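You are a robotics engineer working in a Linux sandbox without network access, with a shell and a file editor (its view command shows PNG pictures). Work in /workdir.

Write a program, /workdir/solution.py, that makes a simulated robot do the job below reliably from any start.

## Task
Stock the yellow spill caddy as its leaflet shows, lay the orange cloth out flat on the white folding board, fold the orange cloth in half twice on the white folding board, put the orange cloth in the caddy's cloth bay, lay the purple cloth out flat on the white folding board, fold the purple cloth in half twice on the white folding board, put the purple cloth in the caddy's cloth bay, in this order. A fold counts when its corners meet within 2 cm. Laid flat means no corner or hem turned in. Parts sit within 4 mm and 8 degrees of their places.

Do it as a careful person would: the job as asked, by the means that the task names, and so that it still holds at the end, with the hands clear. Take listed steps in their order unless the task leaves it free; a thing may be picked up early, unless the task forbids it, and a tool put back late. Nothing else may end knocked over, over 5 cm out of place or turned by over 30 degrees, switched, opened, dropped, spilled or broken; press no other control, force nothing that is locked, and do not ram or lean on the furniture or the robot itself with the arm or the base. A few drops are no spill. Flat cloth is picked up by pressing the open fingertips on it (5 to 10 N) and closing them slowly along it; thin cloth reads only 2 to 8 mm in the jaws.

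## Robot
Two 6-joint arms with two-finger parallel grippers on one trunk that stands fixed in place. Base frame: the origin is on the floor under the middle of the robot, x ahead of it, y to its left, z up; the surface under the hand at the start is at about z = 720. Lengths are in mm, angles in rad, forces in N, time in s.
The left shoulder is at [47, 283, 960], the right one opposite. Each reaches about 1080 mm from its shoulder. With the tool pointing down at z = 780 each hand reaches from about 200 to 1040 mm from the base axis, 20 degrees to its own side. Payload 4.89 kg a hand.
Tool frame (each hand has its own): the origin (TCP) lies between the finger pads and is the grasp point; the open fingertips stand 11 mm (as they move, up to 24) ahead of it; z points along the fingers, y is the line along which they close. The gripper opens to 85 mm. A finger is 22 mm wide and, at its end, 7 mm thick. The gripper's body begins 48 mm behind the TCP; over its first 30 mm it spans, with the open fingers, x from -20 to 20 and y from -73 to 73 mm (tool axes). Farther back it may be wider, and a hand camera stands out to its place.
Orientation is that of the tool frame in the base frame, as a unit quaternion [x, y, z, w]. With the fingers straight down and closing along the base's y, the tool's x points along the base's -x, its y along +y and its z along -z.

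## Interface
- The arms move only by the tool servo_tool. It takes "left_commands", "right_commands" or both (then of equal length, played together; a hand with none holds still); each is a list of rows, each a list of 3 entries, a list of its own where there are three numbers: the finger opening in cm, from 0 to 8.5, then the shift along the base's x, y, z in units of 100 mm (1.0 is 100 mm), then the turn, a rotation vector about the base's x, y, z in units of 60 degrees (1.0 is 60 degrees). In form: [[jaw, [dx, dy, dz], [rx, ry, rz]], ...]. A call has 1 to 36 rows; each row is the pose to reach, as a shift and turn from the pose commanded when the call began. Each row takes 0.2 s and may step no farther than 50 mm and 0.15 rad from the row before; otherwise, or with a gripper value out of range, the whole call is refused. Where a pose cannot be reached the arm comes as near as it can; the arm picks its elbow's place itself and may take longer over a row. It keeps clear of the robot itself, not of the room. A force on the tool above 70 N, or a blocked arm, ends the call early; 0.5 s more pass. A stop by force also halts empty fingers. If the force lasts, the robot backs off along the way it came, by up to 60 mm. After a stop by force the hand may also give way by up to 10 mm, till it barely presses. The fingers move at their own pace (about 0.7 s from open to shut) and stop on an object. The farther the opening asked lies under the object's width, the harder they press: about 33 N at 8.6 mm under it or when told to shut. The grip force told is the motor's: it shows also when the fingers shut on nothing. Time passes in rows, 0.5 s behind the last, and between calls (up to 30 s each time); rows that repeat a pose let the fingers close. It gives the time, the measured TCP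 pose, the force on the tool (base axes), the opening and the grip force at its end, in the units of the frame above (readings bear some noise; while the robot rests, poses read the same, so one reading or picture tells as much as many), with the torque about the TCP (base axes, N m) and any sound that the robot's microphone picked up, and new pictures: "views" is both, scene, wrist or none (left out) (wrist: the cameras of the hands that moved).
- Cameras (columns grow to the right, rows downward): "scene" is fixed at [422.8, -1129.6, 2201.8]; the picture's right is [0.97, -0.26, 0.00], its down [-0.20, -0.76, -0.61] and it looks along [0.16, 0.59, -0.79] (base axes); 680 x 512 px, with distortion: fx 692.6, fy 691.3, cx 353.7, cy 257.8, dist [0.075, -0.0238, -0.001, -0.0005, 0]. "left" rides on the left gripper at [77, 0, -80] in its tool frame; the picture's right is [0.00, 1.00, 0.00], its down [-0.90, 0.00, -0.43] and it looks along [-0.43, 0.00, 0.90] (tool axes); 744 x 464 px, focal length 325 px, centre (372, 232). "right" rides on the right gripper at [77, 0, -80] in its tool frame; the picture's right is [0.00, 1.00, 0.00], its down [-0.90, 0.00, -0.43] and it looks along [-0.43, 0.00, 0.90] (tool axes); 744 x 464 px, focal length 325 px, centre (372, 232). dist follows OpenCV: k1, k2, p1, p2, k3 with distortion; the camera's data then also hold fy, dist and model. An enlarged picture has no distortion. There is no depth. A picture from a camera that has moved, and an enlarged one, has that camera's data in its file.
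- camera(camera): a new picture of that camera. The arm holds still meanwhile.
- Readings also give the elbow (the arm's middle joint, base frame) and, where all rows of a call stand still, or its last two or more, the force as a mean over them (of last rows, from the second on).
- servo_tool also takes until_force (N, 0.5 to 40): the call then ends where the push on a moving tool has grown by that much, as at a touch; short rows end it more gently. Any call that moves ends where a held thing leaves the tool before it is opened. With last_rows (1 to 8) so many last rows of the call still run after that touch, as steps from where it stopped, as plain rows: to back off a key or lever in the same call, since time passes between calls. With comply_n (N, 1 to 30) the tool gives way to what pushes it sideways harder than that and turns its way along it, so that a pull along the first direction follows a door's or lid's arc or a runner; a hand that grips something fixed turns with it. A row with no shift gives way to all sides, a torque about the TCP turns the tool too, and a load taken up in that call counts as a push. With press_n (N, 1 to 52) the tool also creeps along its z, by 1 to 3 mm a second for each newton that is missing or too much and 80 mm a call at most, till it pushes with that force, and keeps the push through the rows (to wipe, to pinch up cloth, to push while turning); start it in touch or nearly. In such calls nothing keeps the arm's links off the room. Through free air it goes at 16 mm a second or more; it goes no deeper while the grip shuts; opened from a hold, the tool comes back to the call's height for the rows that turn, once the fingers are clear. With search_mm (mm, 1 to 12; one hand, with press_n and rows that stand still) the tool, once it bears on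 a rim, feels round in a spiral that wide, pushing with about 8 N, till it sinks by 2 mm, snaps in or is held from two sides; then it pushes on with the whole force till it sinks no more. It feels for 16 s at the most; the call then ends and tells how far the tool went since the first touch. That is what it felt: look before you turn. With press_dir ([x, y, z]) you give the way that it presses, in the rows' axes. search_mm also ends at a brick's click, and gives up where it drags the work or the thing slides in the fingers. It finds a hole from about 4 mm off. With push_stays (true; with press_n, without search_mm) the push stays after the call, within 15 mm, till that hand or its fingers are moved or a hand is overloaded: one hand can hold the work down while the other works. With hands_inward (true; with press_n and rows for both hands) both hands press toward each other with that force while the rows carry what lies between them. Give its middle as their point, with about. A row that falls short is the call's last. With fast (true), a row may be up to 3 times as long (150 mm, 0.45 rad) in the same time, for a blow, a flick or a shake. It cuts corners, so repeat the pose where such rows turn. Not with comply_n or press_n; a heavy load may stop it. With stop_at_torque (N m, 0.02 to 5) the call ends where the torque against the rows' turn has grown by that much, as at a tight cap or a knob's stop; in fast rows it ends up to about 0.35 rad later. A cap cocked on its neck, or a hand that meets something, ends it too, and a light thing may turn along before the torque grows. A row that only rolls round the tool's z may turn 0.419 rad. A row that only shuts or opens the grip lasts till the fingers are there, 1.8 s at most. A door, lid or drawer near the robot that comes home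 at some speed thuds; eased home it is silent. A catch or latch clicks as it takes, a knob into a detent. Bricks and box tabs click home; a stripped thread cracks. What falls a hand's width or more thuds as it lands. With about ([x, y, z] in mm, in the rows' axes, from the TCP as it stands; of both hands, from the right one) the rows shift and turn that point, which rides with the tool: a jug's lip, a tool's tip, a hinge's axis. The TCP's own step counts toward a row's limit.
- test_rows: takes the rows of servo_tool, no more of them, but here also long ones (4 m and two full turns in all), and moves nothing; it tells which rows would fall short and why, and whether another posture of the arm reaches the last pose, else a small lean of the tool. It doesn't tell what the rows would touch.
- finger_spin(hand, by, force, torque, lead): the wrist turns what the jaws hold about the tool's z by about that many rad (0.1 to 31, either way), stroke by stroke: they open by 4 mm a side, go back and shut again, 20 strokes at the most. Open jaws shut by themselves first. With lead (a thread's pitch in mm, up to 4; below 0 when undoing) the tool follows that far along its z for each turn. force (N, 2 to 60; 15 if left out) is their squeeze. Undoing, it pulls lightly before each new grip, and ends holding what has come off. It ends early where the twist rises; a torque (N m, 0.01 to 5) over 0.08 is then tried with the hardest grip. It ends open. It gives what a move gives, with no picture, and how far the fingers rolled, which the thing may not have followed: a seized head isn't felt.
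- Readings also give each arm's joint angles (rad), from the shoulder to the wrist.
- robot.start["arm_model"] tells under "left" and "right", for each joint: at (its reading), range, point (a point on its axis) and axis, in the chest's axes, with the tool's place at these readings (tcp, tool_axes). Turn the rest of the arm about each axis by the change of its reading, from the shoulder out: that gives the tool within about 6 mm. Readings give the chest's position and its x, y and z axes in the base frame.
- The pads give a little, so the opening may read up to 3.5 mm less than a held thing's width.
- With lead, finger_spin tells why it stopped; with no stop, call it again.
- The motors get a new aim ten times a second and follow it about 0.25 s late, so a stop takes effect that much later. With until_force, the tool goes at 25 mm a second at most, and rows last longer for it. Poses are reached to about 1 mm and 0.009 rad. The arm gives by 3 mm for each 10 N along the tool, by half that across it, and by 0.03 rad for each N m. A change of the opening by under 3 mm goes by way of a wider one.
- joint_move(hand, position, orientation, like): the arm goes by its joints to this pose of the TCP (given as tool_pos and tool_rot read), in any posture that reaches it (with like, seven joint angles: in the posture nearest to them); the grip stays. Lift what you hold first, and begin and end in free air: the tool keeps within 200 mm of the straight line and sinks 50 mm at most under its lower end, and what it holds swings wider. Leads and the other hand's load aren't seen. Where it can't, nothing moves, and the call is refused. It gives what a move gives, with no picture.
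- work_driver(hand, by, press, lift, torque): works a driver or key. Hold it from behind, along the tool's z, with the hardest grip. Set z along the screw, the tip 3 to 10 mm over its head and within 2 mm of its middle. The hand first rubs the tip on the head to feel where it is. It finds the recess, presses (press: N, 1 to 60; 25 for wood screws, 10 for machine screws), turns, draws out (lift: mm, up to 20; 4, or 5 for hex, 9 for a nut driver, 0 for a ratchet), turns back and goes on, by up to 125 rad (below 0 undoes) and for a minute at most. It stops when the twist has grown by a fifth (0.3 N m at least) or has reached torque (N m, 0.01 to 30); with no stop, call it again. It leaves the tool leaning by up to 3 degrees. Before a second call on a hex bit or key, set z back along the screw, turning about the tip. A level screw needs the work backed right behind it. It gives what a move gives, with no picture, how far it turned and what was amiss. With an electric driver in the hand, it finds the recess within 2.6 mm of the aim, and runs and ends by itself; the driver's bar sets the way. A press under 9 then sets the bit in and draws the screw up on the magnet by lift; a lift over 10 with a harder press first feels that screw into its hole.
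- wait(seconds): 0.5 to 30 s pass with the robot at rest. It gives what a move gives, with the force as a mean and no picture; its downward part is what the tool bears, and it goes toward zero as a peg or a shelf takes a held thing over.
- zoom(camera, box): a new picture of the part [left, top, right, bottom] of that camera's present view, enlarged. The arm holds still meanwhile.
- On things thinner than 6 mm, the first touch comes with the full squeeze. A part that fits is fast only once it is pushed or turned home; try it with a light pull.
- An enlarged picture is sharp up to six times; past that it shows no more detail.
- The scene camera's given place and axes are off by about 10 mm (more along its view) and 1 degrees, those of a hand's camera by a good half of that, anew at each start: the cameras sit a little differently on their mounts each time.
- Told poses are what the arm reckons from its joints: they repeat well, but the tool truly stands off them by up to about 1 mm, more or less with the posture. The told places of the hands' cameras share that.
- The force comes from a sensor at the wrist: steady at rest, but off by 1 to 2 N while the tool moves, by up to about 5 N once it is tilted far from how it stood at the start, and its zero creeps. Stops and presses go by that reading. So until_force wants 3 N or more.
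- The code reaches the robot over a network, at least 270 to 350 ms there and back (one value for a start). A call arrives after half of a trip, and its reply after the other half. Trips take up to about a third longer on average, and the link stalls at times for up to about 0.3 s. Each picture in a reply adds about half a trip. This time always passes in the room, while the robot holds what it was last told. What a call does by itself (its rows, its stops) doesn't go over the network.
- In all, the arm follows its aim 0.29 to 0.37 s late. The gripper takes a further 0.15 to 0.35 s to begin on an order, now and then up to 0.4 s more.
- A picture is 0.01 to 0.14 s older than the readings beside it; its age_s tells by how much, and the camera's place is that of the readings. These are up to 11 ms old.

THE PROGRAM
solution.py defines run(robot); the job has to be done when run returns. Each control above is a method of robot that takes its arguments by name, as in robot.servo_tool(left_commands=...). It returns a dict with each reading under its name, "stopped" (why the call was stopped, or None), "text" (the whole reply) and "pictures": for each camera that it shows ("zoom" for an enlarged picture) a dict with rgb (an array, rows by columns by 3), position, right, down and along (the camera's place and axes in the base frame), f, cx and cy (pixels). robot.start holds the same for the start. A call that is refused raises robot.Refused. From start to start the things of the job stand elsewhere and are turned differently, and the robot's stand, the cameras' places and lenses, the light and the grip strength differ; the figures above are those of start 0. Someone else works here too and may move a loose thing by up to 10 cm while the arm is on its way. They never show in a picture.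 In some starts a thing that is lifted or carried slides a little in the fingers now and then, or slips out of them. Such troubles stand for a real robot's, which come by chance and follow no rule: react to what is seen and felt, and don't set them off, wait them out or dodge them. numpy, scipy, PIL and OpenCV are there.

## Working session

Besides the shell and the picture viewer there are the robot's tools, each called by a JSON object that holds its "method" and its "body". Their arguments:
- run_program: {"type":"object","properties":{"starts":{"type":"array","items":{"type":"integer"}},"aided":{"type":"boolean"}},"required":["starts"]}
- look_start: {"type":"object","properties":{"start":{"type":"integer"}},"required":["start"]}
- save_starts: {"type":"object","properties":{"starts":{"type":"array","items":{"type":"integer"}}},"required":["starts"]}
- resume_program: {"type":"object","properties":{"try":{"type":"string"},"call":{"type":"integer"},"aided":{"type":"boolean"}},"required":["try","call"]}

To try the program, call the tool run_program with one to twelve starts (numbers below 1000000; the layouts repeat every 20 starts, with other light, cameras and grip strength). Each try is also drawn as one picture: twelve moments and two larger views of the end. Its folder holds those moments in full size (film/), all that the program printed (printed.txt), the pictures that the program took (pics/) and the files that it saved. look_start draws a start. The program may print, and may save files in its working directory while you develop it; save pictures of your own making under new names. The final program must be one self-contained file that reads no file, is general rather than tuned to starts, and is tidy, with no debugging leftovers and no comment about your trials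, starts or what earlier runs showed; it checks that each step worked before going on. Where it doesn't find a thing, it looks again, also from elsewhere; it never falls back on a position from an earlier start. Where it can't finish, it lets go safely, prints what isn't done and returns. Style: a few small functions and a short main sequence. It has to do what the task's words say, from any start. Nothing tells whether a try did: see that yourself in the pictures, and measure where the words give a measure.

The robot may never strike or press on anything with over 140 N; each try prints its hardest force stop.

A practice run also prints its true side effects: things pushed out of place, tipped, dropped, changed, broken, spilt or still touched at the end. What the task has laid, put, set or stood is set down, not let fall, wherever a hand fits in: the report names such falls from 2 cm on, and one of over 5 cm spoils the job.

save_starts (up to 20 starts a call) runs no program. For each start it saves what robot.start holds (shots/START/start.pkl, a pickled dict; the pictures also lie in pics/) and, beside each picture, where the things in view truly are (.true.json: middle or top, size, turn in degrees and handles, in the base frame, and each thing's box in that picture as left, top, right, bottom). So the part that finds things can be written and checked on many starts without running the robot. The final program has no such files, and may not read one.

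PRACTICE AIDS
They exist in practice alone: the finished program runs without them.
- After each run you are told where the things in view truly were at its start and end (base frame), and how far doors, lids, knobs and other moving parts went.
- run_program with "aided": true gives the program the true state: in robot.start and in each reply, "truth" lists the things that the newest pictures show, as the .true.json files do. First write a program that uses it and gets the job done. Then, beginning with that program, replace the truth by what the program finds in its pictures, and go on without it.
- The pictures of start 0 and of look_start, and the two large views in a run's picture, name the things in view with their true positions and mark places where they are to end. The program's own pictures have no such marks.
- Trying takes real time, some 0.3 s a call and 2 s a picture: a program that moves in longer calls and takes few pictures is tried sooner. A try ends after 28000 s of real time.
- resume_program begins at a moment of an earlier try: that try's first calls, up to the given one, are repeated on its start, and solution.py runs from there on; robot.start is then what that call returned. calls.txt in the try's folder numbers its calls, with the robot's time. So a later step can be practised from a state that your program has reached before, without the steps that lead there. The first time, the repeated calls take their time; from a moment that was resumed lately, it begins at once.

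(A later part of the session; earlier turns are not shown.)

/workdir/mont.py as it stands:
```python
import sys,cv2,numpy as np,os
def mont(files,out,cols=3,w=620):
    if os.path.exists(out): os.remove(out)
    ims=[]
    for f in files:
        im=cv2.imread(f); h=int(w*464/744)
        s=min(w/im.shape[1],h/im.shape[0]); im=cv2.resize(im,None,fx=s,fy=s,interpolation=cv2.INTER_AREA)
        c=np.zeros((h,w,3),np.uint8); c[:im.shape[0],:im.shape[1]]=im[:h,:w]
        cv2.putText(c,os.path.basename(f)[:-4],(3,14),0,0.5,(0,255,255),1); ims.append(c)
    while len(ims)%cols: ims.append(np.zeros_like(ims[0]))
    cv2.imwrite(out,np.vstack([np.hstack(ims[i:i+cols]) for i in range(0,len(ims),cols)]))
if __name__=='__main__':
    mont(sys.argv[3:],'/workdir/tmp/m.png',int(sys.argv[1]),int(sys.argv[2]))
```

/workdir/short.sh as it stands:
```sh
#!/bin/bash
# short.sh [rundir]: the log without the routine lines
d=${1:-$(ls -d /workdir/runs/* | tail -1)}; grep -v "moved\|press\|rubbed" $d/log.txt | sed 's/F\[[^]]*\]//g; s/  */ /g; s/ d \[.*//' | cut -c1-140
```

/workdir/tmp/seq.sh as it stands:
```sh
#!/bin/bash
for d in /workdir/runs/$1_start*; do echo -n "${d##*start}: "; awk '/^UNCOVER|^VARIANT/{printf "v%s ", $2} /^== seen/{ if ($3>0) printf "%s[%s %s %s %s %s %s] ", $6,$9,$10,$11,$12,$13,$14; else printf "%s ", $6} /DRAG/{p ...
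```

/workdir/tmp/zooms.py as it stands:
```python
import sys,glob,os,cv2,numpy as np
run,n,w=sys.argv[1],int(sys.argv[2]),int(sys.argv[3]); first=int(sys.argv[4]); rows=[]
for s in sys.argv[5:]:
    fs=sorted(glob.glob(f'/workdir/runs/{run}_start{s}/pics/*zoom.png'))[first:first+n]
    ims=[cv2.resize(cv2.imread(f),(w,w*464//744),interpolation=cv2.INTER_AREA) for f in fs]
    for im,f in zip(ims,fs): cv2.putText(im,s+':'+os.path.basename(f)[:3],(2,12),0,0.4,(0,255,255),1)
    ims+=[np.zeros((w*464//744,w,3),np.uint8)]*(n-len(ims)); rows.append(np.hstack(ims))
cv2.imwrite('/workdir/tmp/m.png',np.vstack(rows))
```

{"method": "run_program", "body": {"starts": [33,34,35,36,37,38,39,40,41,42,43,44], "aided": true}}

```text
start 33: the program ran to its end; ended at 449 s after 199 calls; force stops 0; side effects: none; picture: runs/057_start33/film.png
truly, at the start (base frame, mm): spill caddy middle [792.0, -415.0, 735.0], turned -92.0 degrees; granule shaker middle [985.0, -201.0, 772.0], turned -112.0 degrees; degreaser bottle middle [751.0, -218.0, 767.0], turned -102.0 degrees; glove tube middle [663.0, -254.0, 762.0], turned -84.0 degrees; waste bag tube middle [867.0, -249.0, 762.0], turned -86.0 degrees; test strip tube middle [878.0, -188.0, 755.0], turned -101.0 degrees; bag tie tube middle [644.0, -201.0, 757.0], turned -65.0 degrees; orange cloth middle [704.0, 321.0, 736.0], its own corners [[745.0, 402.0, 721.0], [621.0, 398.0, 721.0], [648.0, 230.0, 724.0], [787.0, 245.0, 747.0]], 34% lying open; white folding board top [785.0, 30.0, 723.0], turned -90.0 degrees; caddy's cloth bay top [793.0, -384.0, 724.0], turned -92.0 degrees; purple cloth middle [919.0, 318.0, 733.0], its own corners [[958.0, 425.0, 732.0], [866.0, 414.0, 721.0], [864.0,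 229.0, 721.0], [1009.0, 255.0, 721.0]], 34% lying open
truly, at the end (base frame, mm): spill caddy middle [792.0, -415.0, 735.0], turned -92.0 degrees; granule shaker middle [985.0, -201.0, 772.0], turned -112.0 degrees; degreaser bottle middle [751.0, -218.0, 767.0], turned -102.0 degrees; glove tube middle [663.0, -254.0, 762.0], turned -84.0 degrees; waste bag tube middle [867.0, -249.0, 762.0], turned -86.0 degrees; test strip tube middle [878.0, -188.0, 755.0], turned -101.0 degrees; bag tie tube middle [644.0, -201.0, 757.0], turned -65.0 degrees; orange cloth middle [776.0, 15.0, 727.0], its own corners [[782.0, 173.0, 724.0], [792.0, 168.0, 736.0], [667.0, -65.0, 743.0], [657.0, -73.0, 730.0]], 50% lying open; white folding board top [785.0, 30.0, 723.0], turned -90.0 degrees; purple cloth middle [919.0, 318.0, 733.0], its own corners [[958.0, 425.0, 732.0], [866.0, 414.0, 721.0], [864.0, 229.0, 721.0], [1009.0, 255.0, 721.0]], 34% lying open; spill kit leaflet middle [1154.0, -9.0, 853.0], turned -94.0 degrees

start 34: the program ran to its end; ended at 420 s after 199 calls; force stops 0; side effects: none; picture: runs/057_start34/film.png
truly, at the start (base frame, mm): spill caddy middle [785.0, -417.0, 735.0], turned -97.0 degrees; granule shaker middle [946.0, -227.0, 772.0], turned -105.0 degrees; degreaser bottle middle [768.0, -189.0, 767.0], turned -91.0 degrees; glove tube middle [638.0, -205.0, 762.0], turned -84.0 degrees; waste bag tube middle [878.0, -239.0, 762.0], turned -107.0 degrees; test strip tube middle [819.0, -196.0, 755.0], turned -111.0 degrees; bag tie tube middle [697.0, -197.0, 757.0], turned -84.0 degrees; orange cloth middle [704.0, 322.0, 736.0], its own corners [[745.0, 402.0, 721.0], [621.0, 399.0, 721.0], [648.0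, 231.0, 724.0], [787.0, 245.0, 747.0]], 34% lying open; white folding board top [785.0, 30.0, 723.0], turned -90.0 degrees; caddy's cloth bay top [789.0, -386.0, 724.0], turned -97.0 degrees; purple cloth middle [918.0, 319.0, 733.0], its own corners [[958.0, 426.0, 732.0], [865.0, 414.0, 721.0], [864.0, 229.0, 721.0], [1009.0, 256.0, 721.0]], 34% lying open
truly, at the end (base frame, mm): spill caddy middle [785.0, -417.0, 735.0], turned -97.0 degrees; granule shaker middle [946.0, -227.0, 772.0], turned -105.0 degrees; degreaser bottle middle [768.0, -189.0, 767.0], turned -91.0 degrees; glove tube middle [638.0, -205.0, 762.0], turned -84.0 degrees; waste bag tube middle [878.0, -239.0, 762.0], turned -107.0 degrees; test strip tube middle [819.0, -196.0, 755.0], turned -111.0 degrees; bag tie tube middle [697.0, -197.0, 757.0], turned -84.0 degrees; orange cloth middle [715.0, 33.0, 725.0], its own corners [[851.0, 183.0, 724.0], [580.0, 162.0, 722.0], [584.0, -104.0, 731.0], [843.0, -89.0, 729.0]], 97% lying open; white folding board top [785.0, 30.0, 723.0], turned -90.0 degrees; caddy's cloth bay top [789.0, -386.0, 724.0], turned -97.0 degrees; purple cloth middle [918.0, 319.0, 733.0], its own corners [[958.0, 426.0, 732.0], [865.0, 414.0, 721.0], [864.0, 229.0, 721.0], [1009.0, 256.0, 721.0]], 34% lying open

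start 35: the program ran to its end; ended at 414 s after 178 calls; force stops 0; side effects: none; picture: runs/057_start35/film.png
truly, at the start (base frame, mm): spill caddy middle [848.0, -409.0, 735.0], turned -75.0 degrees; granule shaker middle [945.0, -192.0, 772.0], turned -87.0 degrees; degreaser bottle middle [764.0, -193.0, 767.0], turned -91.0 degrees; glove tube middle [631.0, -203.0, 762.0], turned -119.0 degrees; waste bag tube middle [885.0, -189.0, 762.0], turned -93.0 degrees; test strip tube middle [844.0, -180.0, 755.0], turned -84.0 degrees; bag tie tube middle [714.0, -187.0, 757.0], turned -87.0 degrees; orange cloth middle [704.0, 321.0, 736.0], its own corners [[745.0, 402.0, 721.0], [621.0, 398.0, 721.0], [648.0, 230.0, 724.0], [787.0, 245.0, 747.0]], 34% lying open; white folding board top [785.0, 30.0, 723.0], turned -90.0 degrees; caddy's cloth bay top [840.0, -379.0, 724.0], turned -75.0 degrees; purple cloth middle [919.0, 318.0, 733.0], its own corners [[958.0, 425.0, 732.0], [866.0, 414.0, 721.0], [864.0, 229.0, 721.0], [1009.0, 255.0, 721.0]], 34% lying open
truly, at the end (base frame, mm): spill caddy middle [848.0, -409.0, 735.0], turned -75.0 degrees; granule shaker middle [945.0, -192.0, 772.0], turned -87.0 degrees; degreaser bottle middle [764.0, -193.0, 767.0], turned -91.0 degrees; glove tube middle [631.0, -203.0, 762.0], turned -119.0 degrees; waste bag tube middle [885.0, -189.0, 762.0], turned -93.0 degrees; test strip tube middle [844.0, -180.0, 755.0], turned -84.0 degrees; bag tie tube middle [714.0, -187.0, 757.0], turned -87.0 degrees; orange cloth middle [811.0, 12.0, 727.0], its own corners [[932.0, -113.0, 726.0], [936.0, 153.0, 726.0], [659.0, 128.0, 724.0], [709.0, -129.0, 731.0]], 89% lying open; white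 folding board top [785.0, 30.0, 723.0], turned -90.0 degrees; caddy's cloth bay top [840.0, -379.0, 724.0], turned -75.0 degrees; purple cloth middle [919.0, 318.0, 733.0], its own corners [[958.0, 425.0, 731.0], [866.0, 414.0, 721.0], [864.0, 229.0, 721.0], [1009.0, 255.0, 721.0]], 34% lying open; spill kit leaflet middle [1157.0, 33.0, 853.0], turned -83.0 degrees

start 36: the program ran to its end; ended at 419 s after 183 calls; force stops 0; side effects: none; picture: runs/057_start36/film.png
truly, at the start (base frame, mm): spill caddy middle [772.0, -411.0, 735.0], turned -93.0 degrees; granule shaker middle [929.0, -229.0, 772.0], turned -83.0 degrees; degreaser bottle middle [762.0, -233.0, 767.0], turned -105.0 degrees; glove tube middle [617.0, -235.0, 762.0], turned -92.0 degrees; waste bag tube middle [869.0, -204.0, 762.0], turned -75.0 degrees; test strip tube middle [816.0, -181.0, 755.0], turned -82.0 degrees; bag tie tube middle [672.0, -227.0, 757.0], turned -104.0 degrees; orange cloth middle [704.0, 321.0, 736.0], its own corners [[745.0, 402.0, 721.0], [621.0, 398.0, 721.0], [648.0, 230.0, 724.0], [787.0, 245.0, 747.0]], 34% lying open; white folding board top [785.0, 30.0, 723.0], turned -90.0 degrees; caddy's cloth bay top [774.0, -380.0, 724.0], turned -93.0 degrees; purple cloth middle [919.0, 318.0, 733.0], its own corners [[958.0, 425.0, 732.0], [866.0, 414.0, 721.0], [864.0, 229.0, 721.0], [1009.0, 255.0, 721.0]], 34% lying open
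truly, at the end (base frame, mm): spill caddy middle [772.0, -411.0, 735.0], turned -93.0 degrees; granule shaker middle [929.0, -229.0, 772.0], turned -83.0 degrees; degreaser bottle middle [762.0, -233.0, 767.0], turned -105.0 degrees; glove tube middle [617.0, -235.0, 762.0], turned -92.0 degrees; waste bag tube middle [869.0, -204.0, 762.0], turned -75.0 degrees; test strip tube middle [816.0, -181.0, 755.0], turned -82.0 degrees; bag tie tube middle [672.0, -227.0, 757.0], turned -104.0 degrees; orange cloth middle [678.0, 8.0, 733.0], its own corners [[572.0, -74.0, 721.0], [792.0, -81.0, 749.0], [598.0, -63.0, 730.0], [611.0, 157.0, 724.0]], 39% lying open; white folding board top [785.0, 30.0, 723.0], turned -90.0 degrees; purple cloth middle [919.0, 318.0, 734.0], its own corners [[958.0, 425.0, 731.0], [866.0, 414.0, 721.0], [864.0, 229.0, 721.0], [1009.0, 255.0, 721.0]], 34% lying open

start 37: the program ran to its end; ended at 401 s after 179 calls; force stops 0; side effects: none; picture: runs/057_start37/film.png
truly, at the start (base frame, mm): spill caddy middle [845.0, -399.0, 735.0], turned -94.0 degrees; granule shaker middle [961.0, -219.0, 772.0], turned -86.0 degrees; degreaser bottle middle [763.0, -206.0, 767.0], turned -96.0 degrees; glove tube middle [624.0, -186.0, 762.0], turned -99.0 degrees; waste bag tube middle [887.0, -226.0, 762.0], turned -79.0 degrees; test strip tube middle [833.0, -216.0, 755.0], turned -88.0 degrees; bag tie tube middle [711.0, -185.0, 757.0], turned -98.0 degrees; orange cloth middle [704.0, 321.0, 736.0], its own corners [[745.0, 402.0, 721.0], [621.0, 398.0, 721.0], [648.0, 230.0, 724.0], [787.0, 245.0, 747.0]], 34% lying open; white folding board top [785.0, 30.0, 723.0], turned -90.0 degrees; caddy's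 cloth bay top [847.0, -368.0, 724.0], turned -94.0 degrees; purple cloth middle [919.0, 318.0, 733.0], its own corners [[958.0, 425.0, 732.0], [866.0, 414.0, 721.0], [864.0, 229.0, 721.0], [1009.0, 255.0, 721.0]], 34% lying open; lab towel middle [150.0, -918.0, 903.0], its own corners [[-17.0, -804.0, 901.0], [-15.0, -809.0, 903.0], [-9.0, -808.0, 904.0], [-4.0, -808.0, 906.0]], 27% lying open
truly, at the end (base frame, mm): spill caddy middle [845.0, -399.0, 735.0], turned -94.0 degrees; granule shaker middle [961.0, -219.0, 772.0], turned -86.0 degrees; degreaser bottle middle [763.0, -206.0, 767.0], turned -96.0 degrees; glove tube middle [624.0, -186.0, 762.0], turned -99.0 degrees; waste bag tube middle [887.0, -226.0, 762.0], turned -79.0 degrees; test strip tube middle [833.0, -216.0, 755.0], turned -88.0 degrees; bag tie tube middle [711.0, -185.0, 757.0], turned -98.0 degrees; orange cloth middle [714.0, 28.0, 730.0], its own corners [[577.0, -92.0, 730.0], [766.0, -22.0, 724.0], [854.0, 140.0, 734.0], [599.0, 165.0, 728.0]], 74% lying open; white folding board top [785.0, 30.0, 723.0], turned -90.0 degrees; caddy's cloth bay top [847.0, -368.0, 724.0], turned -94.0 degrees; purple cloth middle [919.0, 318.0, 733.0], its own corners [[958.0, 425.0, 732.0], [866.0, 414.0, 721.0], [864.0, 229.0, 721.0], [1009.0, 255.0, 721.0]], 34% lying open

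start 38: the program ran to its end; ended at 401 s after 171 calls; force stops 0; side effects: none; picture: runs/057_start38/film.png
truly, at the start (base frame, mm): spill caddy middle [836.0, -396.0, 735.0], turned -97.0 degrees; granule shaker middle [978.0, -192.0, 772.0], turned -72.0 degrees; degreaser bottle middle [742.0, -216.0, 767.0], turned -91.0 degrees; glove tube middle [622.0, -253.0, 762.0], turned -94.0 degrees; waste bag tube middle [877.0, -207.0, 762.0], turned -96.0 degrees; test strip tube middle [825.0, -202.0, 755.0], turned -75.0 degrees; bag tie tube middle [694.0, -185.0, 757.0], turned -99.0 degrees; orange cloth middle [704.0, 321.0, 736.0], its own corners [[745.0, 402.0, 721.0], [621.0, 398.0, 721.0], [648.0, 230.0, 724.0], [787.0, 245.0, 747.0]], 34% lying open; white folding board top [785.0, 30.0, 723.0], turned -90.0 degrees; caddy's cloth bay top [840.0, -366.0, 724.0], turned -97.0 degrees; purple cloth middle [919.0, 318.0, 733.0], its own corners [[958.0, 425.0, 732.0], [866.0, 414.0, 721.0], [864.0, 229.0, 721.0], [1009.0, 255.0, 721.0]], 34% lying open
truly, at the end (base frame, mm): spill caddy middle [836.0, -396.0, 735.0], turned -97.0 degrees; granule shaker middle [978.0, -192.0, 772.0], turned -72.0 degrees; degreaser bottle middle [742.0, -216.0, 767.0], turned -91.0 degrees; glove tube middle [622.0, -253.0, 762.0], turned -94.0 degrees; waste bag tube middle [877.0, -207.0, 762.0], turned -96.0 degrees; test strip tube middle [825.0, -202.0, 755.0], turned -75.0 degrees; bag tie tube middle [694.0, -185.0, 757.0], turned -99.0 degrees; orange cloth middle [756.0, -11.0, 735.0], its own corners [[807.0, -153.0, 734.0], [689.0, -12.0, 737.0], [783.0, -121.0, 726.0], [663.0, 62.0, 727.0]], 26% lying open; white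 folding board top [785.0, 30.0, 723.0], turned -90.0 degrees; caddy's cloth bay top [840.0, -366.0, 724.0], turned -97.0 degrees; purple cloth middle [919.0, 318.0, 733.0], its own corners [[958.0, 425.0, 732.0], [866.0, 414.0, 721.0], [864.0, 229.0, 721.0], [1009.0, 255.0, 721.0]], 34% lying open; spill kit leaflet middle [1157.0, -72.0, 853.0], turned -96.0 degrees

start 39: the program ran to its end; ended at 402 s after 173 calls; force stops 0; side effects: none; picture: runs/057_start39/film.png
truly, at the start (base frame, mm): spill caddy middle [814.0, -406.0, 735.0], turned -83.0 degrees; granule shaker middle [931.0, -212.0, 772.0], turned -105.0 degrees; degreaser bottle middle [760.0, -212.0, 767.0], turned -96.0 degrees; glove tube middle [653.0, -202.0, 762.0], turned -102.0 degrees; waste bag tube middle [859.0, -231.0, 762.0], turned -111.0 degrees; test strip tube middle [840.0, -179.0, 755.0], turned -88.0 degrees; bag tie tube middle [701.0, -185.0, 757.0], turned -93.0 degrees; orange cloth middle [704.0, 321.0, 736.0], its own corners [[745.0, 402.0, 721.0], [621.0, 398.0, 721.0], [648.0, 230.0, 724.0], [787.0, 245.0, 747.0]], 34% lying open; white folding board top [785.0, 30.0, 723.0], turned -90.0 degrees; caddy's cloth bay top [810.0, -375.0, 724.0], turned -83.0 degrees; purple cloth middle [919.0, 318.0, 733.0], its own corners [[958.0, 425.0, 732.0], [866.0, 414.0, 721.0], [864.0, 229.0, 721.0], [1009.0, 255.0, 721.0]], 34% lying open
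truly, at the end (base frame, mm): spill caddy middle [814.0, -406.0, 735.0], turned -83.0 degrees; granule shaker middle [931.0, -212.0, 772.0], turned -105.0 degrees; degreaser bottle middle [760.0, -212.0, 767.0], turned -96.0 degrees; glove tube middle [653.0, -202.0, 762.0], turned -102.0 degrees; waste bag tube middle [859.0, -231.0, 762.0], turned -111.0 degrees; test strip tube middle [840.0, -179.0, 755.0], turned -88.0 degrees; bag tie tube middle [701.0, -185.0, 757.0], turned -93.0 degrees; orange cloth middle [745.0, -17.0, 737.0], its own corners [[736.0, 116.0, 725.0], [772.0, -81.0, 724.0], [837.0, -13.0, 731.0], [688.0, 70.0, 726.0]], 31% lying open; white folding board top [785.0, 30.0, 723.0], turned -90.0 degrees; caddy's cloth bay top [810.0, -375.0, 724.0], turned -83.0 degrees; purple cloth middle [919.0, 318.0, 733.0], its own corners [[958.0, 425.0, 732.0], [866.0, 414.0, 721.0], [864.0, 229.0, 721.0], [1009.0, 255.0, 721.0]], 34% lying open; spill kit leaflet middle [1128.0, 27.0, 853.0], turned -82.0 degrees

start 40: the program ran to its end; ended at 414 s after 155 calls; force stops 0; side effects: none; picture: runs/057_start40/film.png
truly, at the start (base frame, mm): spill caddy middle [798.0, -406.0, 735.0], turned -102.0 degrees; granule shaker middle [936.0, -196.0, 772.0], turned -97.0 degrees; degreaser bottle middle [741.0, -199.0, 767.0], turned -84.0 degrees; glove tube middle [620.0, -204.0, 762.0], turned -105.0 degrees; waste bag tube middle [879.0, -211.0, 762.0], turned -90.0 degrees; test strip tube middle [834.0, -180.0, 755.0], turned -93.0 degrees; bag tie tube middle [692.0, -209.0, 757.0], turned -108.0 degrees; orange cloth middle [704.0, 321.0, 736.0], its own corners [[745.0, 402.0, 721.0], [621.0, 398.0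, 721.0], [648.0, 230.0, 724.0], [787.0, 245.0, 747.0]], 34% lying open; white folding board top [785.0, 30.0, 723.0], turned -90.0 degrees; caddy's cloth bay top [805.0, -376.0, 724.0], turned -102.0 degrees; purple cloth middle [919.0, 318.0, 733.0], its own corners [[958.0, 425.0, 732.0], [866.0, 414.0, 721.0], [864.0, 229.0, 721.0], [1009.0, 255.0, 721.0]], 34% lying open
truly, at the end (base frame, mm): spill caddy middle [798.0, -406.0, 735.0], turned -102.0 degrees; granule shaker middle [936.0, -196.0, 772.0], turned -97.0 degrees; degreaser bottle middle [741.0, -199.0, 767.0], turned -84.0 degrees; glove tube middle [620.0, -204.0, 762.0], turned -105.0 degrees; waste bag tube middle [879.0, -211.0, 762.0], turned -90.0 degrees; test strip tube middle [834.0, -180.0, 755.0], turned -93.0 degrees; bag tie tube middle [692.0, -209.0, 757.0], turned -108.0 degrees; orange cloth middle [763.0, -5.0, 736.0], its own corners [[748.0, 148.0, 724.0], [769.0, 17.0, 734.0], [797.0, -148.0, 766.0], [783.0, -27.0, 733.0]], 37% lying open; white folding board top [785.0, 30.0, 723.0], turned -90.0 degrees; caddy's cloth bay top [805.0, -376.0, 724.0], turned -102.0 degrees; purple cloth middle [917.0, 318.0, 733.0], its own corners [[958.0, 425.0, 731.0], [866.0, 414.0, 721.0], [845.0, 227.0, 721.0], [1009.0, 255.0, 721.0]], 35% lying open

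start 41: the program ran to its end; ended at 409 s after 180 calls; force stops 0; side effects: none; picture: runs/057_start41/film.png
truly, at the start (base frame, mm): spill caddy middle [842.0, -416.0, 735.0], turned -93.0 degrees; granule shaker middle [929.0, -235.0, 772.0], turned -104.0 degrees; degreaser bottle middle [765.0, -204.0, 767.0], turned -98.0 degrees; glove tube middle [621.0, -204.0, 762.0], turned -89.0 degrees; waste bag tube middle [819.0, -241.0, 762.0], turned -72.0 degrees; test strip tube middle [871.0, -215.0, 755.0], turned -110.0 degrees; bag tie tube middle [671.0, -207.0, 757.0], turned -89.0 degrees; orange cloth middle [704.0, 322.0, 736.0], its own corners [[745.0, 402.0, 721.0], [621.0, 399.0, 721.0], [648.0, 231.0, 724.0], [787.0, 245.0, 747.0]], 34% lying open; white folding board top [785.0, 30.0, 723.0], turned -90.0 degrees; caddy's cloth bay top [844.0, -385.0, 724.0], turned -93.0 degrees; purple cloth middle [918.0, 319.0, 733.0], its own corners [[958.0, 426.0, 732.0], [865.0, 414.0, 721.0], [864.0, 229.0, 721.0], [1009.0, 256.0, 721.0]], 34% lying open
truly, at the end (base frame, mm): spill caddy middle [842.0, -416.0, 735.0], turned -93.0 degrees; granule shaker middle [929.0, -235.0, 772.0], turned -104.0 degrees; degreaser bottle middle [765.0, -204.0, 767.0], turned -98.0 degrees; glove tube middle [621.0, -204.0, 762.0], turned -89.0 degrees; waste bag tube middle [819.0, -241.0, 762.0], turned -72.0 degrees; test strip tube middle [871.0, -215.0, 755.0], turned -110.0 degrees; bag tie tube middle [671.0, -207.0, 757.0], turned -89.0 degrees; orange cloth middle [711.0, 24.0, 728.0], its own corners [[783.0, -124.0, 732.0], [588.0, -91.0, 723.0], [594.0, 169.0, 723.0], [860.0, 128.0, 732.0]], 83% lying open;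 white folding board top [785.0, 30.0, 723.0], turned -90.0 degrees; caddy's cloth bay top [844.0, -385.0, 724.0], turned -93.0 degrees; purple cloth middle [918.0, 319.0, 733.0], its own corners [[958.0, 426.0, 732.0], [865.0, 414.0, 721.0], [864.0, 229.0, 721.0], [1009.0, 256.0, 721.0]], 34% lying open

start 42: the program ran to its end; ended at 445 s after 202 calls; force stops 0; side effects: none; picture: runs/057_start42/film.png
truly, at the start (base frame, mm): spill caddy middle [829.0, -390.0, 735.0], turned -83.0 degrees; granule shaker middle [948.0, -196.0, 772.0], turned -84.0 degrees; degreaser bottle middle [755.0, -203.0, 767.0], turned -77.0 degrees; glove tube middle [627.0, -210.0, 762.0], turned -108.0 degrees; waste bag tube middle [891.0, -209.0, 762.0], turned -98.0 degrees; test strip tube middle [846.0, -195.0, 755.0], turned -91.0 degrees; bag tie tube middle [691.0, -184.0, 757.0], turned -79.0 degrees; orange cloth middle [704.0, 321.0, 736.0], its own corners [[745.0, 402.0, 721.0], [621.0, 398.0, 721.0], [648.0, 230.0, 724.0], [787.0, 245.0, 747.0]], 34% lying open; white folding board top [785.0, 30.0, 723.0], turned -90.0 degrees; caddy's cloth bay top [825.0, -359.0, 724.0], turned -83.0 degrees; purple cloth middle [919.0, 318.0, 733.0], its own corners [[958.0, 425.0, 732.0], [866.0, 414.0, 721.0], [864.0, 229.0, 721.0], [1009.0, 255.0, 721.0]], 34% lying open; lab towel middle [150.0, -918.0, 903.0], its own corners [[-17.0, -804.0, 901.0], [-15.0, -809.0, 903.0], [-9.0, -808.0, 904.0], [-4.0, -808.0, 906.0]], 27% lying open
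truly, at the end (base frame, mm): spill caddy middle [829.0, -390.0, 735.0], turned -83.0 degrees; granule shaker middle [948.0, -196.0, 772.0], turned -84.0 degrees; degreaser bottle middle [755.0, -203.0, 767.0], turned -77.0 degrees; glove tube middle [627.0, -210.0, 762.0], turned -108.0 degrees; waste bag tube middle [891.0, -209.0, 762.0], turned -98.0 degrees; test strip tube middle [846.0, -195.0, 755.0], turned -91.0 degrees; bag tie tube middle [691.0, -184.0, 757.0], turned -79.0 degrees; orange cloth middle [661.0, 100.0, 730.0], its own corners [[625.0, -97.0, 728.0], [608.0, 124.0, 725.0], [658.0, 182.0, 729.0], [573.0, 162.0, 721.0]], 43% lying open; white folding board top [785.0, 30.0, 723.0], turned -90.0 degrees; caddy's cloth bay top [825.0, -359.0, 724.0], turned -83.0 degrees; purple cloth middle [919.0, 318.0, 733.0], its own corners [[958.0, 425.0, 732.0], [866.0, 414.0, 721.0], [864.0, 229.0, 721.0], [1009.0, 255.0, 721.0]], 34% lying open

start 43: the program ran to its end; ended at 403 s after 173 calls; force stops 0; side effects: none; picture: runs/057_start43/film.png
truly, at the start (base frame, mm): spill caddy middle [847.0, -418.0, 735.0], turned -78.0 degrees; granule shaker middle [937.0, -202.0, 772.0], turned -77.0 degrees; degreaser bottle middle [743.0, -217.0, 767.0], turned -93.0 degrees; glove tube middle [614.0, -215.0, 762.0], turned -91.0 degrees; waste bag tube middle [873.0, -223.0, 762.0], turned -99.0 degrees; test strip tube middle [790.0, -214.0, 755.0], turned -90.0 degrees; bag tie tube middle [661.0, -197.0, 757.0], turned -96.0 degrees; orange cloth middle [704.0, 321.0, 736.0], its own corners [[745.0, 402.0, 721.0], [621.0, 398.0, 721.0], [648.0, 230.0, 724.0], [787.0, 245.0, 747.0]], 34% lying open; white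 folding board top [785.0, 30.0, 723.0], turned -90.0 degrees; caddy's cloth bay top [840.0, -387.0, 724.0], turned -78.0 degrees; purple cloth middle [919.0, 318.0, 733.0], its own corners [[958.0, 425.0, 732.0], [866.0, 414.0, 721.0], [864.0, 229.0, 721.0], [1009.0, 255.0, 721.0]], 34% lying open
truly, at the end (base frame, mm): spill caddy middle [847.0, -418.0, 735.0], turned -78.0 degrees; granule shaker middle [937.0, -202.0, 772.0], turned -77.0 degrees; degreaser bottle middle [743.0, -217.0, 767.0], turned -93.0 degrees; glove tube middle [614.0, -215.0, 762.0], turned -91.0 degrees; waste bag tube middle [873.0, -223.0, 762.0], turned -99.0 degrees; test strip tube middle [790.0, -214.0, 755.0], turned -90.0 degrees; bag tie tube middle [661.0, -197.0, 757.0], turned -96.0 degrees; orange cloth middle [764.0, 47.0, 731.0], its own corners [[666.0, 97.0, 725.0], [785.0, -100.0, 729.0], [626.0, 81.0, 724.0], [864.0, 172.0, 726.0]], 48% lying open; white folding board top [785.0, 30.0, 723.0], turned -90.0 degrees; caddy's cloth bay top [840.0, -387.0, 724.0], turned -78.0 degrees; purple cloth middle [919.0, 318.0, 733.0], its own corners [[958.0, 425.0, 732.0], [866.0, 414.0, 721.0], [864.0, 229.0, 721.0], [1009.0, 255.0, 721.0]], 34% lying open; spill kit leaflet middle [1147.0, -24.0, 853.0], turned -97.0 degrees

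start 44: the program ran to its end; ended at 400 s after 198 calls; force stops 0; side effects: none; picture: runs/057_start44/film.png
truly, at the start (base frame, mm): spill caddy middle [891.0, -396.0, 735.0], turned -88.0 degrees; granule shaker middle [985.0, -197.0, 772.0], turned -106.0 degrees; degreaser bottle middle [763.0, -212.0, 767.0], turned -121.0 degrees; glove tube middle [670.0, -272.0, 762.0], turned -103.0 degrees; waste bag tube middle [910.0, -229.0, 762.0], turned -82.0 degrees; test strip tube middle [853.0, -223.0, 755.0], turned -81.0 degrees; bag tie tube middle [653.0, -219.0, 757.0], turned -106.0 degrees; orange cloth middle [704.0, 321.0, 736.0], its own corners [[745.0, 402.0, 721.0], [621.0, 398.0, 721.0], [648.0, 230.0, 724.0], [787.0, 245.0, 747.0]], 34% lying open; white folding board top [785.0, 30.0, 723.0], turned -90.0 degrees; caddy's cloth bay top [890.0, -365.0, 724.0], turned -88.0 degrees; purple cloth middle [919.0, 318.0, 733.0], its own corners [[958.0, 425.0, 732.0], [866.0, 414.0, 721.0], [864.0, 229.0, 721.0], [1009.0, 255.0, 721.0]], 34% lying open
truly, at the end (base frame, mm): spill caddy middle [891.0, -396.0, 735.0], turned -88.0 degrees; granule shaker middle [985.0, -197.0, 772.0], turned -106.0 degrees; degreaser bottle middle [763.0, -212.0, 767.0], turned -121.0 degrees; glove tube middle [670.0, -272.0, 762.0], turned -103.0 degrees; waste bag tube middle [910.0, -229.0, 762.0], turned -82.0 degrees; test strip tube middle [853.0, -223.0, 755.0], turned -81.0 degrees; bag tie tube middle [653.0, -219.0, 757.0], turned -106.0 degrees; orange cloth middle [810.0, 21.0, 727.0], its own corners [[856.0, 176.0, 732.0], [862.0, 164.0, 730.0], [674.0, -32.0, 740.0], [670.0, -33.0, 732.0]], 52% lying open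; white folding board top [785.0, 30.0, 723.0], turned -90.0 degrees; caddy's cloth bay top [890.0, -365.0, 724.0], turned -88.0 degrees; purple cloth middle [919.0, 318.0, 733.0], its own corners [[958.0, 425.0, 732.0], [866.0, 414.0, 721.0], [864.0, 229.0, 721.0], [1009.0, 255.0, 721.0]], 34% lying open
```

```bash
cd /workdir; tmp/seq.sh 057;  python3 tmp/zooms.py 057 9 166 1 33 34 35 36 37 38 39 40 41 42 43 44
```

```text
33: v0 0.34 fe 0.56 near 0.71 far 0.97 far 0.96 far 0.96 far 0.97 far 0.97 FOLD 
34: v0 0.34 fe 0.58 far 0.93 near 0.94 near 0.98 near 0.97 near 0.98 near 0.96 near 
35: v1 0.34 fe ! 0.39 near 0.49 far 0.48 D 0.29 D 0.48 SW 0.5 near 0.69 far 
36: v1 0.34 fe ! 0.38 near 0.48 far 0.49 D 0.24 near 0.42 near 0.42 D 0.24 near 
37: v0 0.34 fe 0.59 far 0.49 D 0.41 SW 0.47 near 0.46 D 0.53 SW 0.52 near 
38: v0 0.34 fe 0.57 far 0.46 D 0.37 SW 0.45 near 0.47 D 0.25 D 0.24 D 
39: v1 0.34 fe ! 0.39 near 0.59 far 0.99 ! 0.93[247 263 265 272 351 387] far 0.99 FOLD 0.52[22 26 252 262 267 278] D 0.35 D 
40: v0 0.34 fe 0.6 fe 0.62 far 0.49 D 0.35 D 0.37 D 0.31 D 0.37 SW ! 
41: v0 0.34 fe 0.57 D 0.41 SW 0.48 near 0.61 near 0.61 D 0.41 SW 0.66 near 
42: v0 0.34 fe 0.55 near 0.68 near 0.73 near 0.77 D 0.32 SW 0.34 ! 0.32 near 0.46 near 
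43: v0 0.34 fe 0.58 far 0.99 ! 0.51[15 21 266 268 280 282] FOLD 0.28[13 13 19 117 118 128] D 0.34 D ! 0.33 D 0.35 SW 
44: v1 0.34 fe 0.67 far 1.0 FOLD 0.52[9 14 272 275 276 280] ! 0.52[9 14 272 275 276 280] ! 0.52[9 14 272 275 276 280] ! 0.52[9 14 272 275 276 280] ! 0.52[9 14 272 275 276 280] ! 0.52[9 14 272 275 276 280] ! 0.52[9 14 272 275 276 280] ! 0.52[9 14 272 275 276 280] ! 0.52[9 14 272 275 276 280] ! 0.52[9 14 272 275 276 280] ! 0.52[9 14 272 275 276 280] ! 0.52[9 14 272 275 276 280] ! 
```

View /workdir/tmp/m.png

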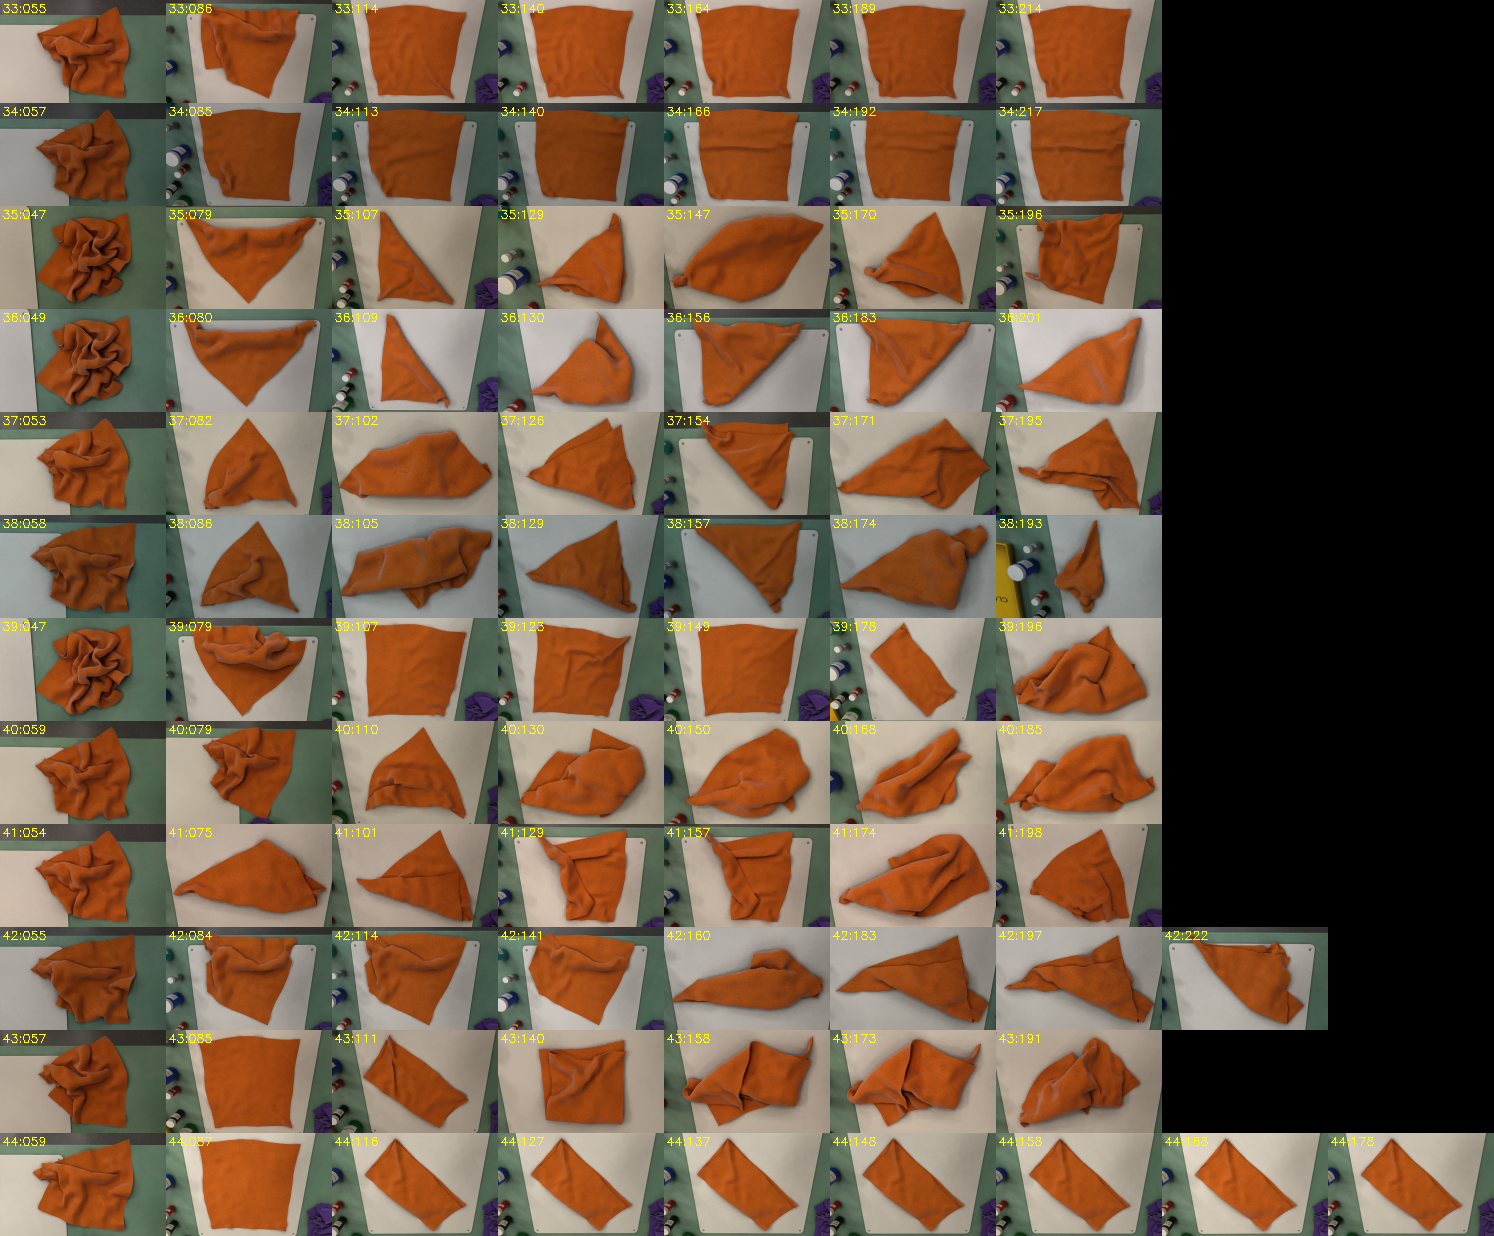

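```bash
cd /workdir; for s in 39 43 44; do echo "--- $s"; ./short.sh runs/057_start$s | awk '/open 0.99|open 1.0/{f=1} f' | grep -v "peek\|rated\|pairs" | sed 's/ open.*//' | head -$([ $s = 44 ] && echo 24 || echo 37); done; grep "flat?" runs/057_start33/log.txt | tail -5;  grep "flat?" runs/057_start34/log.txt | tail -3
```

```text
--- 39
 true [[925, -98, 727], [925, 168, 725], [664, 197, 728], [658, -63, 724]]
== seen 0 orange
 flat? 0.92 [277. 265.2 259.4 266.7] 10.0 [(105, (4.0)), (76, (0.3)), (75, (2.1)), (87, (1.6))]
 close look [664.3 196.1] [(([664.5, 196.5]), -50, 89, (1.2))]
 close look [647.9 -70.1] [(([660.8, -77.5]), 62, 119, (0.7))]
 pinched t=200.8 l [684 163 750] w2.3 g38; r [683 -48 749] w0.0 g30; 
TROUBLE orange cloth the cloth is not in the fingers 200.8
 true [[907, -107, 726], [923, 165, 724], [662, 193, 737], [648, -53, 724]]
== seen 1 orange
 flat? 0.87 [273.7 270.8 257.1 252.3] 9.0 [(102, (4.2)), (77, (0.9)), (79, (1.8)), (52, (0.5))]
 folded? 280.0 1.73 [252.3 257.1 270.8 273.7] 9.0
 close look [919.6 166.5] [(([921.8, 161.9]), -152, 83, (0.5))]
 close look [ 906.1 -104. ] [(([ 906.7, -105.8]), 130, 76, (0.5))]
 pinched t=229.7 l [897 134 749] w1.7 g38; r [888 -73 748] w2.3 g38; 
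 SPREAD far
 true [[932, -95, 731], [923, 176, 727], [658, 189, 729], [664, -70, 724]]
== seen 0 orange
 flat? 0.91 [279.6 269.5 262.1 263.5] 11.0 [(110, (3.2)), (70, (0.5)), (77, (1.9)), (84, (0.5))]
 close look [659.2 187.5] [(([659.1, 187.8]), -48, 88, (0.4))]
 close look [653.5 -75.9] [(([668., -85.]), 68, 123, (0.2))]
 pinched t=281.1 l [679 156 750] w2.3 g38; r [688 -53 750] w2.1 g37; 
 true [[913, -106, 728], [918, 173, 725], [663, 182, 743], [668, -65, 726]]
 true [[535, -14, 760], [543, 251, 778], [506, 251, 1015], [518, 4, 998]]
 true [[651, -21, 726], [859, 159, 730], [922, 75, 849], [769, -119, 831]]
 true [[647, -17, 726], [858, 158, 730], [847, 143, 800], [691, -48, 783]]
 close look [802.1 185.6] [(([857.5, 156.3]), -86, 79, (1.3))]
 close look [625.8 -10.2] [(([650.8, -16.2]), -4, 75, (0.2))]
 lying True 6
 true [[642, -8, 728], [861, 155, 728], [851, 155, 746], [671, -13, 729]]
 FOLDED 0 -50 [([857.5, 156.3]), ([650.8, -16.2])]
 true [[640, -13, 725], [863, 153, 729], [844, 158, 739], [665, -19, 727]]
== seen 1 orange
 flat? 0.47 [287.2 139. 254.8 136.6] 17.0 [(94, (2.6)), (74, (4.9)), (133, (0.5)), (83, (0.3))]
 folded? 280.0 0.94 [136.6 139. 254.8 287.2] 17.0
 DRAG right Corner(xy=([ 728.1, -121. ]), inward=(83.85), angle=(93.96), blunt=(2.55))
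 close look [ 728.1 -121. ] [(([ 727.3, -120.8]), 87, 87, (2.2))]
 pinched t=336.8 r [730 -88 750] w2.3 g37; 
--- 43
 true [[929, 167, 733], [653, 157, 724], [659, -120, 731], [933, -112, 724]]
== seen 0 orange
 flat? 0.93 [272.6 276.5 275.2 274.6] 12.2 [(84, (0.5)), (80, (2.4)), (56, (0.1)), (83, (1.3))]
 close look [655.4 156. ] [(([653.7, 156.9]), -46, 82, (1.2))]
 close look [ 661. -118.6] [(([ 661.2, -117.9]), 48, 91, (0.5))]
 pinched t=160.9 l [675 126 750] w2.3 g25; r [682 -86 749] w2.3 g26; 
 true [[915, 173, 727], [650, 141, 735], [655, -101, 741], [919, -110, 724]]
 true [[556, 259, 767], [505, 248, 1007], [504, 7, 1014], [553, -16, 796]]
 true [[843, 163, 725], [922, 73, 843], [758, -107, 846], [681, -67, 725]]
 true [[843, 163, 725], [845, 142, 795], [680, -38, 799], [680, -67, 725]]
 close look [809.4 193.5] [(([843.8, 160.9]), -86, 73, (0.6))]
 true [[843, 163, 725], [845, 142, 795], [681, -38, 799], [680, -67, 725]]
TROUBLE orange cloth the orange cloth is not where it should be 178.5
 true [[843, 163, 726], [830, 155, 727], [667, -55, 738], [679, -67, 726]]
== seen 1 orange
 flat? 0.47 [130. 279. 126. 278.8] 10.5 [(96, (0.9)), (86, (1.3)), (82, (2.0)), (95, (1.1))]
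 folded? 280.0 0.94 [126. 130. 278.8 279. ] 10.5
 close look [675.1 -58.1] [(([686.7, -70.4]), 32, 132, (0.2))]
 close look [ 774.4 -142. ] [(([ 768. , -137.5]), 84, 106, (0.9))]
 pinched t=206.4 l [715 -75 752] w8.7 g21; r [ 758 -110 752] w3.4 g26; 
 true [[832, 152, 725], [818, 144, 725], [681, -79, 737], [693, -88, 728]]
 true [[545, 42, 745], [559, 32, 756], [501, 51, 987], [557, -20, 926]]
 true [[731, 46, 726], [742, 43, 724], [846, 42, 828], [890, -22, 765]]
 true [[731, 46, 726], [742, 43, 724], [760, 57, 775], [832, -28, 726]]
 close look [695.6 59.3] [(([733.5, 43.8]), -35, 74, (1.3))]
 close look [695.6 -70.6] [(([761.7, -89.3]), 51, 89, (2.7))]
 lying True 6
 true [[729, 45, 726], [741, 43, 724], [741, 43, 734], [836, -22, 726]]
 FOLDED 30 12 [([733.5, 43.8]), ([761.7, -89.3])]
 true [[738, 67, 726], [750, 63, 724], [755, 70, 734], [836, -16, 726]]
== seen 2 orange
 flat? 0.24 [126.1 142.2 149.9 138.7] 5.9 [(90, (1.1)), (94, (1.1)), (89, (1.9)), (82, (1.3))]
 folded? 280.0 0.48 [126.1 138.7 142.2 149.9] 5.9
 folded? 140.0 0.97 [126.1 138.7 142.2 149.9] 5.9
 DRAG left Corner(xy=([890.7, 66.2]), inward=(-138.46), angle=(89.37), blunt=(1.87))
 close look [890.7 66.2] [(([887.9, 63. ]), -136, 86, (2.3))]
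 pinched t=263.9 l [864 42 752] w1.9 g26; 
--- 44
 true [[943, 170, 724], [664, 175, 724], [659, -104, 730], [930, -100, 724]]
== seen 0 orange
 flat? 0.93 [268.5 267.4 276.4 278. ] 8.5 [(84, (1.0)), (89, (2.6)), (78, (1.9)), (82, (2.0))]
 close look [664.2 174.1] [(([664.2, 174.1]), -49, 82, (1.0))]
 close look [ 661.2 -103.9] [(([ 661.3, -101.8]), 46, 89, (1.0))]
 pinched t=161.0 l [684 142 751] w2.3 g35; r [683 -71 750] w2.3 g38; 
 true [[927, 178, 724], [667, 162, 740], [665, -92, 748], [918, -101, 724]]
 true [[520, 267, 772], [513, 255, 1012], [512, 1, 1019], [521, 6, 776]]
 true [[861, 169, 735], [928, 72, 845], [758, -115, 855], [673, -33, 731]]
 true [[861, 169, 735], [852, 141, 796], [682, -47, 805], [673, -33, 731]]
 close look [809.6 196.5] [(([863.5, 165.5]), -92, 80, (1.2))]
 close look [623.6 -10.1] [(([673.9, -31.5]), 4, 87, (2.4))]
 lying True -5
 true [[861, 171, 736], [860, 154, 742], [684, -29, 752], [672, -32, 730]]
 FOLDED 0 -44 [([863.5, 165.5]), ([673.9, -31.5])]
 true [[856, 176, 732], [862, 164, 730], [674, -32, 740], [670, -33, 732]]
== seen 1 orange
 flat? 0.47 [280.9 137.7 281.2 131.3] 9.9 [(90, (1.7)), (78, (2.3)), (70, (1.1)), (94, (2.0))]
 folded? 280.0 0.94 [131.3 137.7 280.9 281.2] 9.9
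 close look [671.2 -33.9] [(([673.9, -36.3]), 6, 102, (4.2))]
TROUBLE orange cloth the orange cloth is not where it should be 202.8
== seen 2 orange
 flat? 0.47 [281. 138. 281.3 131.3] 10.1 [(91, (1.6)), (77, (2.8)), (70, (1.2)), (94, (2.0))]
 folded? 280.0 0.94 [131.3 138. 281. 281.3] 10.1
   flat? 0.90 [265.3 271.2 272.  278. ] 18.6 [(91, (1.6)), (82, (1.8)), (21, (10.6)), (79, (1.6))]
   flat? 0.89 [262.2 264.7 270.1 277.8] 18.3 [(91, (1.5)), (87, (1.5)), (27, (8.0)), (82, (0.8))]
   flat? 0.90 [254.1 273.3 272.7 276.7] 15.2 [(91, (1.9)), (88, (1.7)), (47, (1.7)), (81, (1.6))]
   flat? 0.90 [256.6 270.5 274.2 277.4] 15.8 [(91, (1.5)), (88, (2.2)), (46, (1.8)), (80, (1.8))]
   flat? 0.90 [258.7 269.3 274.7 277.9] 15.7 [(91, (1.9)), (87, (2.2)), (42, (2.2)), (81, (1.1))]
   flat? 0.91 [257.6 270.  264.1 275.7] 14.5 [(84, (0.9)), (115, (2.3)), (70, (3.0)), (80, (2.3))]
   flat? 0.92 [266.2 268.9 263.  272.1] 16.7 [(84, (0.3)), (116, (2.1)), (71, (2.4)), (83, (1.4))]
   flat? 0.89 [261.1 271.2 250.4 274.6] 13.9 [(80, (2.5)), (117, (1.2)), (70, (3.1)), (84, (2.3))]
```

```bash
cd /workdir; for s in 33 39 44; do echo "--- $s"; grep -B7 -A2 -m1 "FOLDED" runs/057_start$s/log.txt | grep -v peek | sed 's/ open.*//; s/  */ /g' | cut -c1-130; done; python3 mont.py 3 500 runs/057_start39/pics/178_zoom.png runs/057_start44/pics/116_zoom.png runs/057_start43/pics/140_zoom.png $(ls runs/057_start44/pics/12[0-3]_right.png | head -1) runs/057_start33/pics/164_zoom.png runs/057_start34/pics/166_zoom.png
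```

```text
--- 33
 close look [625.6 -11. ] [(([660.5, -68.3]), 8, 88, (0.7))]
 lying True -6
 moved t=441.7 l [800 129 753] F[0 0 1] w2.1 g30; r [695 -53 753] F[ 1 1 -1] w2.8 g30; 
 true [[787, 169, 725], [790, 157, 743], [686, -55, 748], [660, -71, 728]]
 press t=443.8 l [801 129 751] F[ 0 -1 2] w2.1 g29; r [695 -53 750] F[-1 0 4] w2.8 g30; 
 rubbed t=446.8 l [806 138 748] F[0 0 3] w42.1 g0; r [690 -63 748] F[0 1 2] w41.6 g0; 
 FOLDED 0 -30 [([797.6, 166.6]), ([660.5, -68.3])]
ended time cap
--- 39
 close look [625.8 -10.2] [(([650.8, -16.2]), -4, 75, (0.2))]
 lying True 6
 moved t=302.2 l [844 125 753] F[0 0 0] w2.3 g38; r [692 -18 753] F[ 1 0 -1] w2.1 g38; 
 true [[642, -8, 728], [861, 155, 728], [851, 155, 746], [671, -13, 729]]
 press t=304.3 l [843 125 750] F[0 0 2] w2.3 g37; r [692 -18 750] F[0 0 2] w2.1 g38; 
 rubbed t=307.3 l [852 132 747] F[-2 0 4] w41.6 g0; r [684 -26 748] F[1 1 4] w42.0 g0; 
 FOLDED 0 -50 [([857.5, 156.3]), ([650.8, -16.2])]
 true [[640, -13, 725], [863, 153, 729], [844, 158, 739], [665, -19, 727]]
== seen 1 orange
--- 44
 close look [623.6 -10.1] [(([673.9, -31.5]), 4, 87, (2.4))]
 lying True -5
 moved t=181.5 l [858 128 753] F[-1 -1 0] w2.3 g35; r [712 -26 754] F[1 1 0] w2.3 g38; 
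 true [[861, 171, 736], [860, 154, 742], [684, -29, 752], [672, -32, 730]]
 press t=183.5 l [858 128 750] F[-1 -1 1] w2.3 g35; r [712 -25 751] F[0 0 1] w2.3 g38; 
 rubbed t=186.6 l [866 136 748] F[-2 -1 4] w42.3 g1; r [704 -34 748] F[0 1 2] w42.1 g0; 
 FOLDED 0 -44 [([863.5, 165.5]), ([673.9, -31.5])]
 true [[856, 176, 732], [862, 164, 730], [674, -32, 740], [670, -33, 732]]
== seen 1 orange
```

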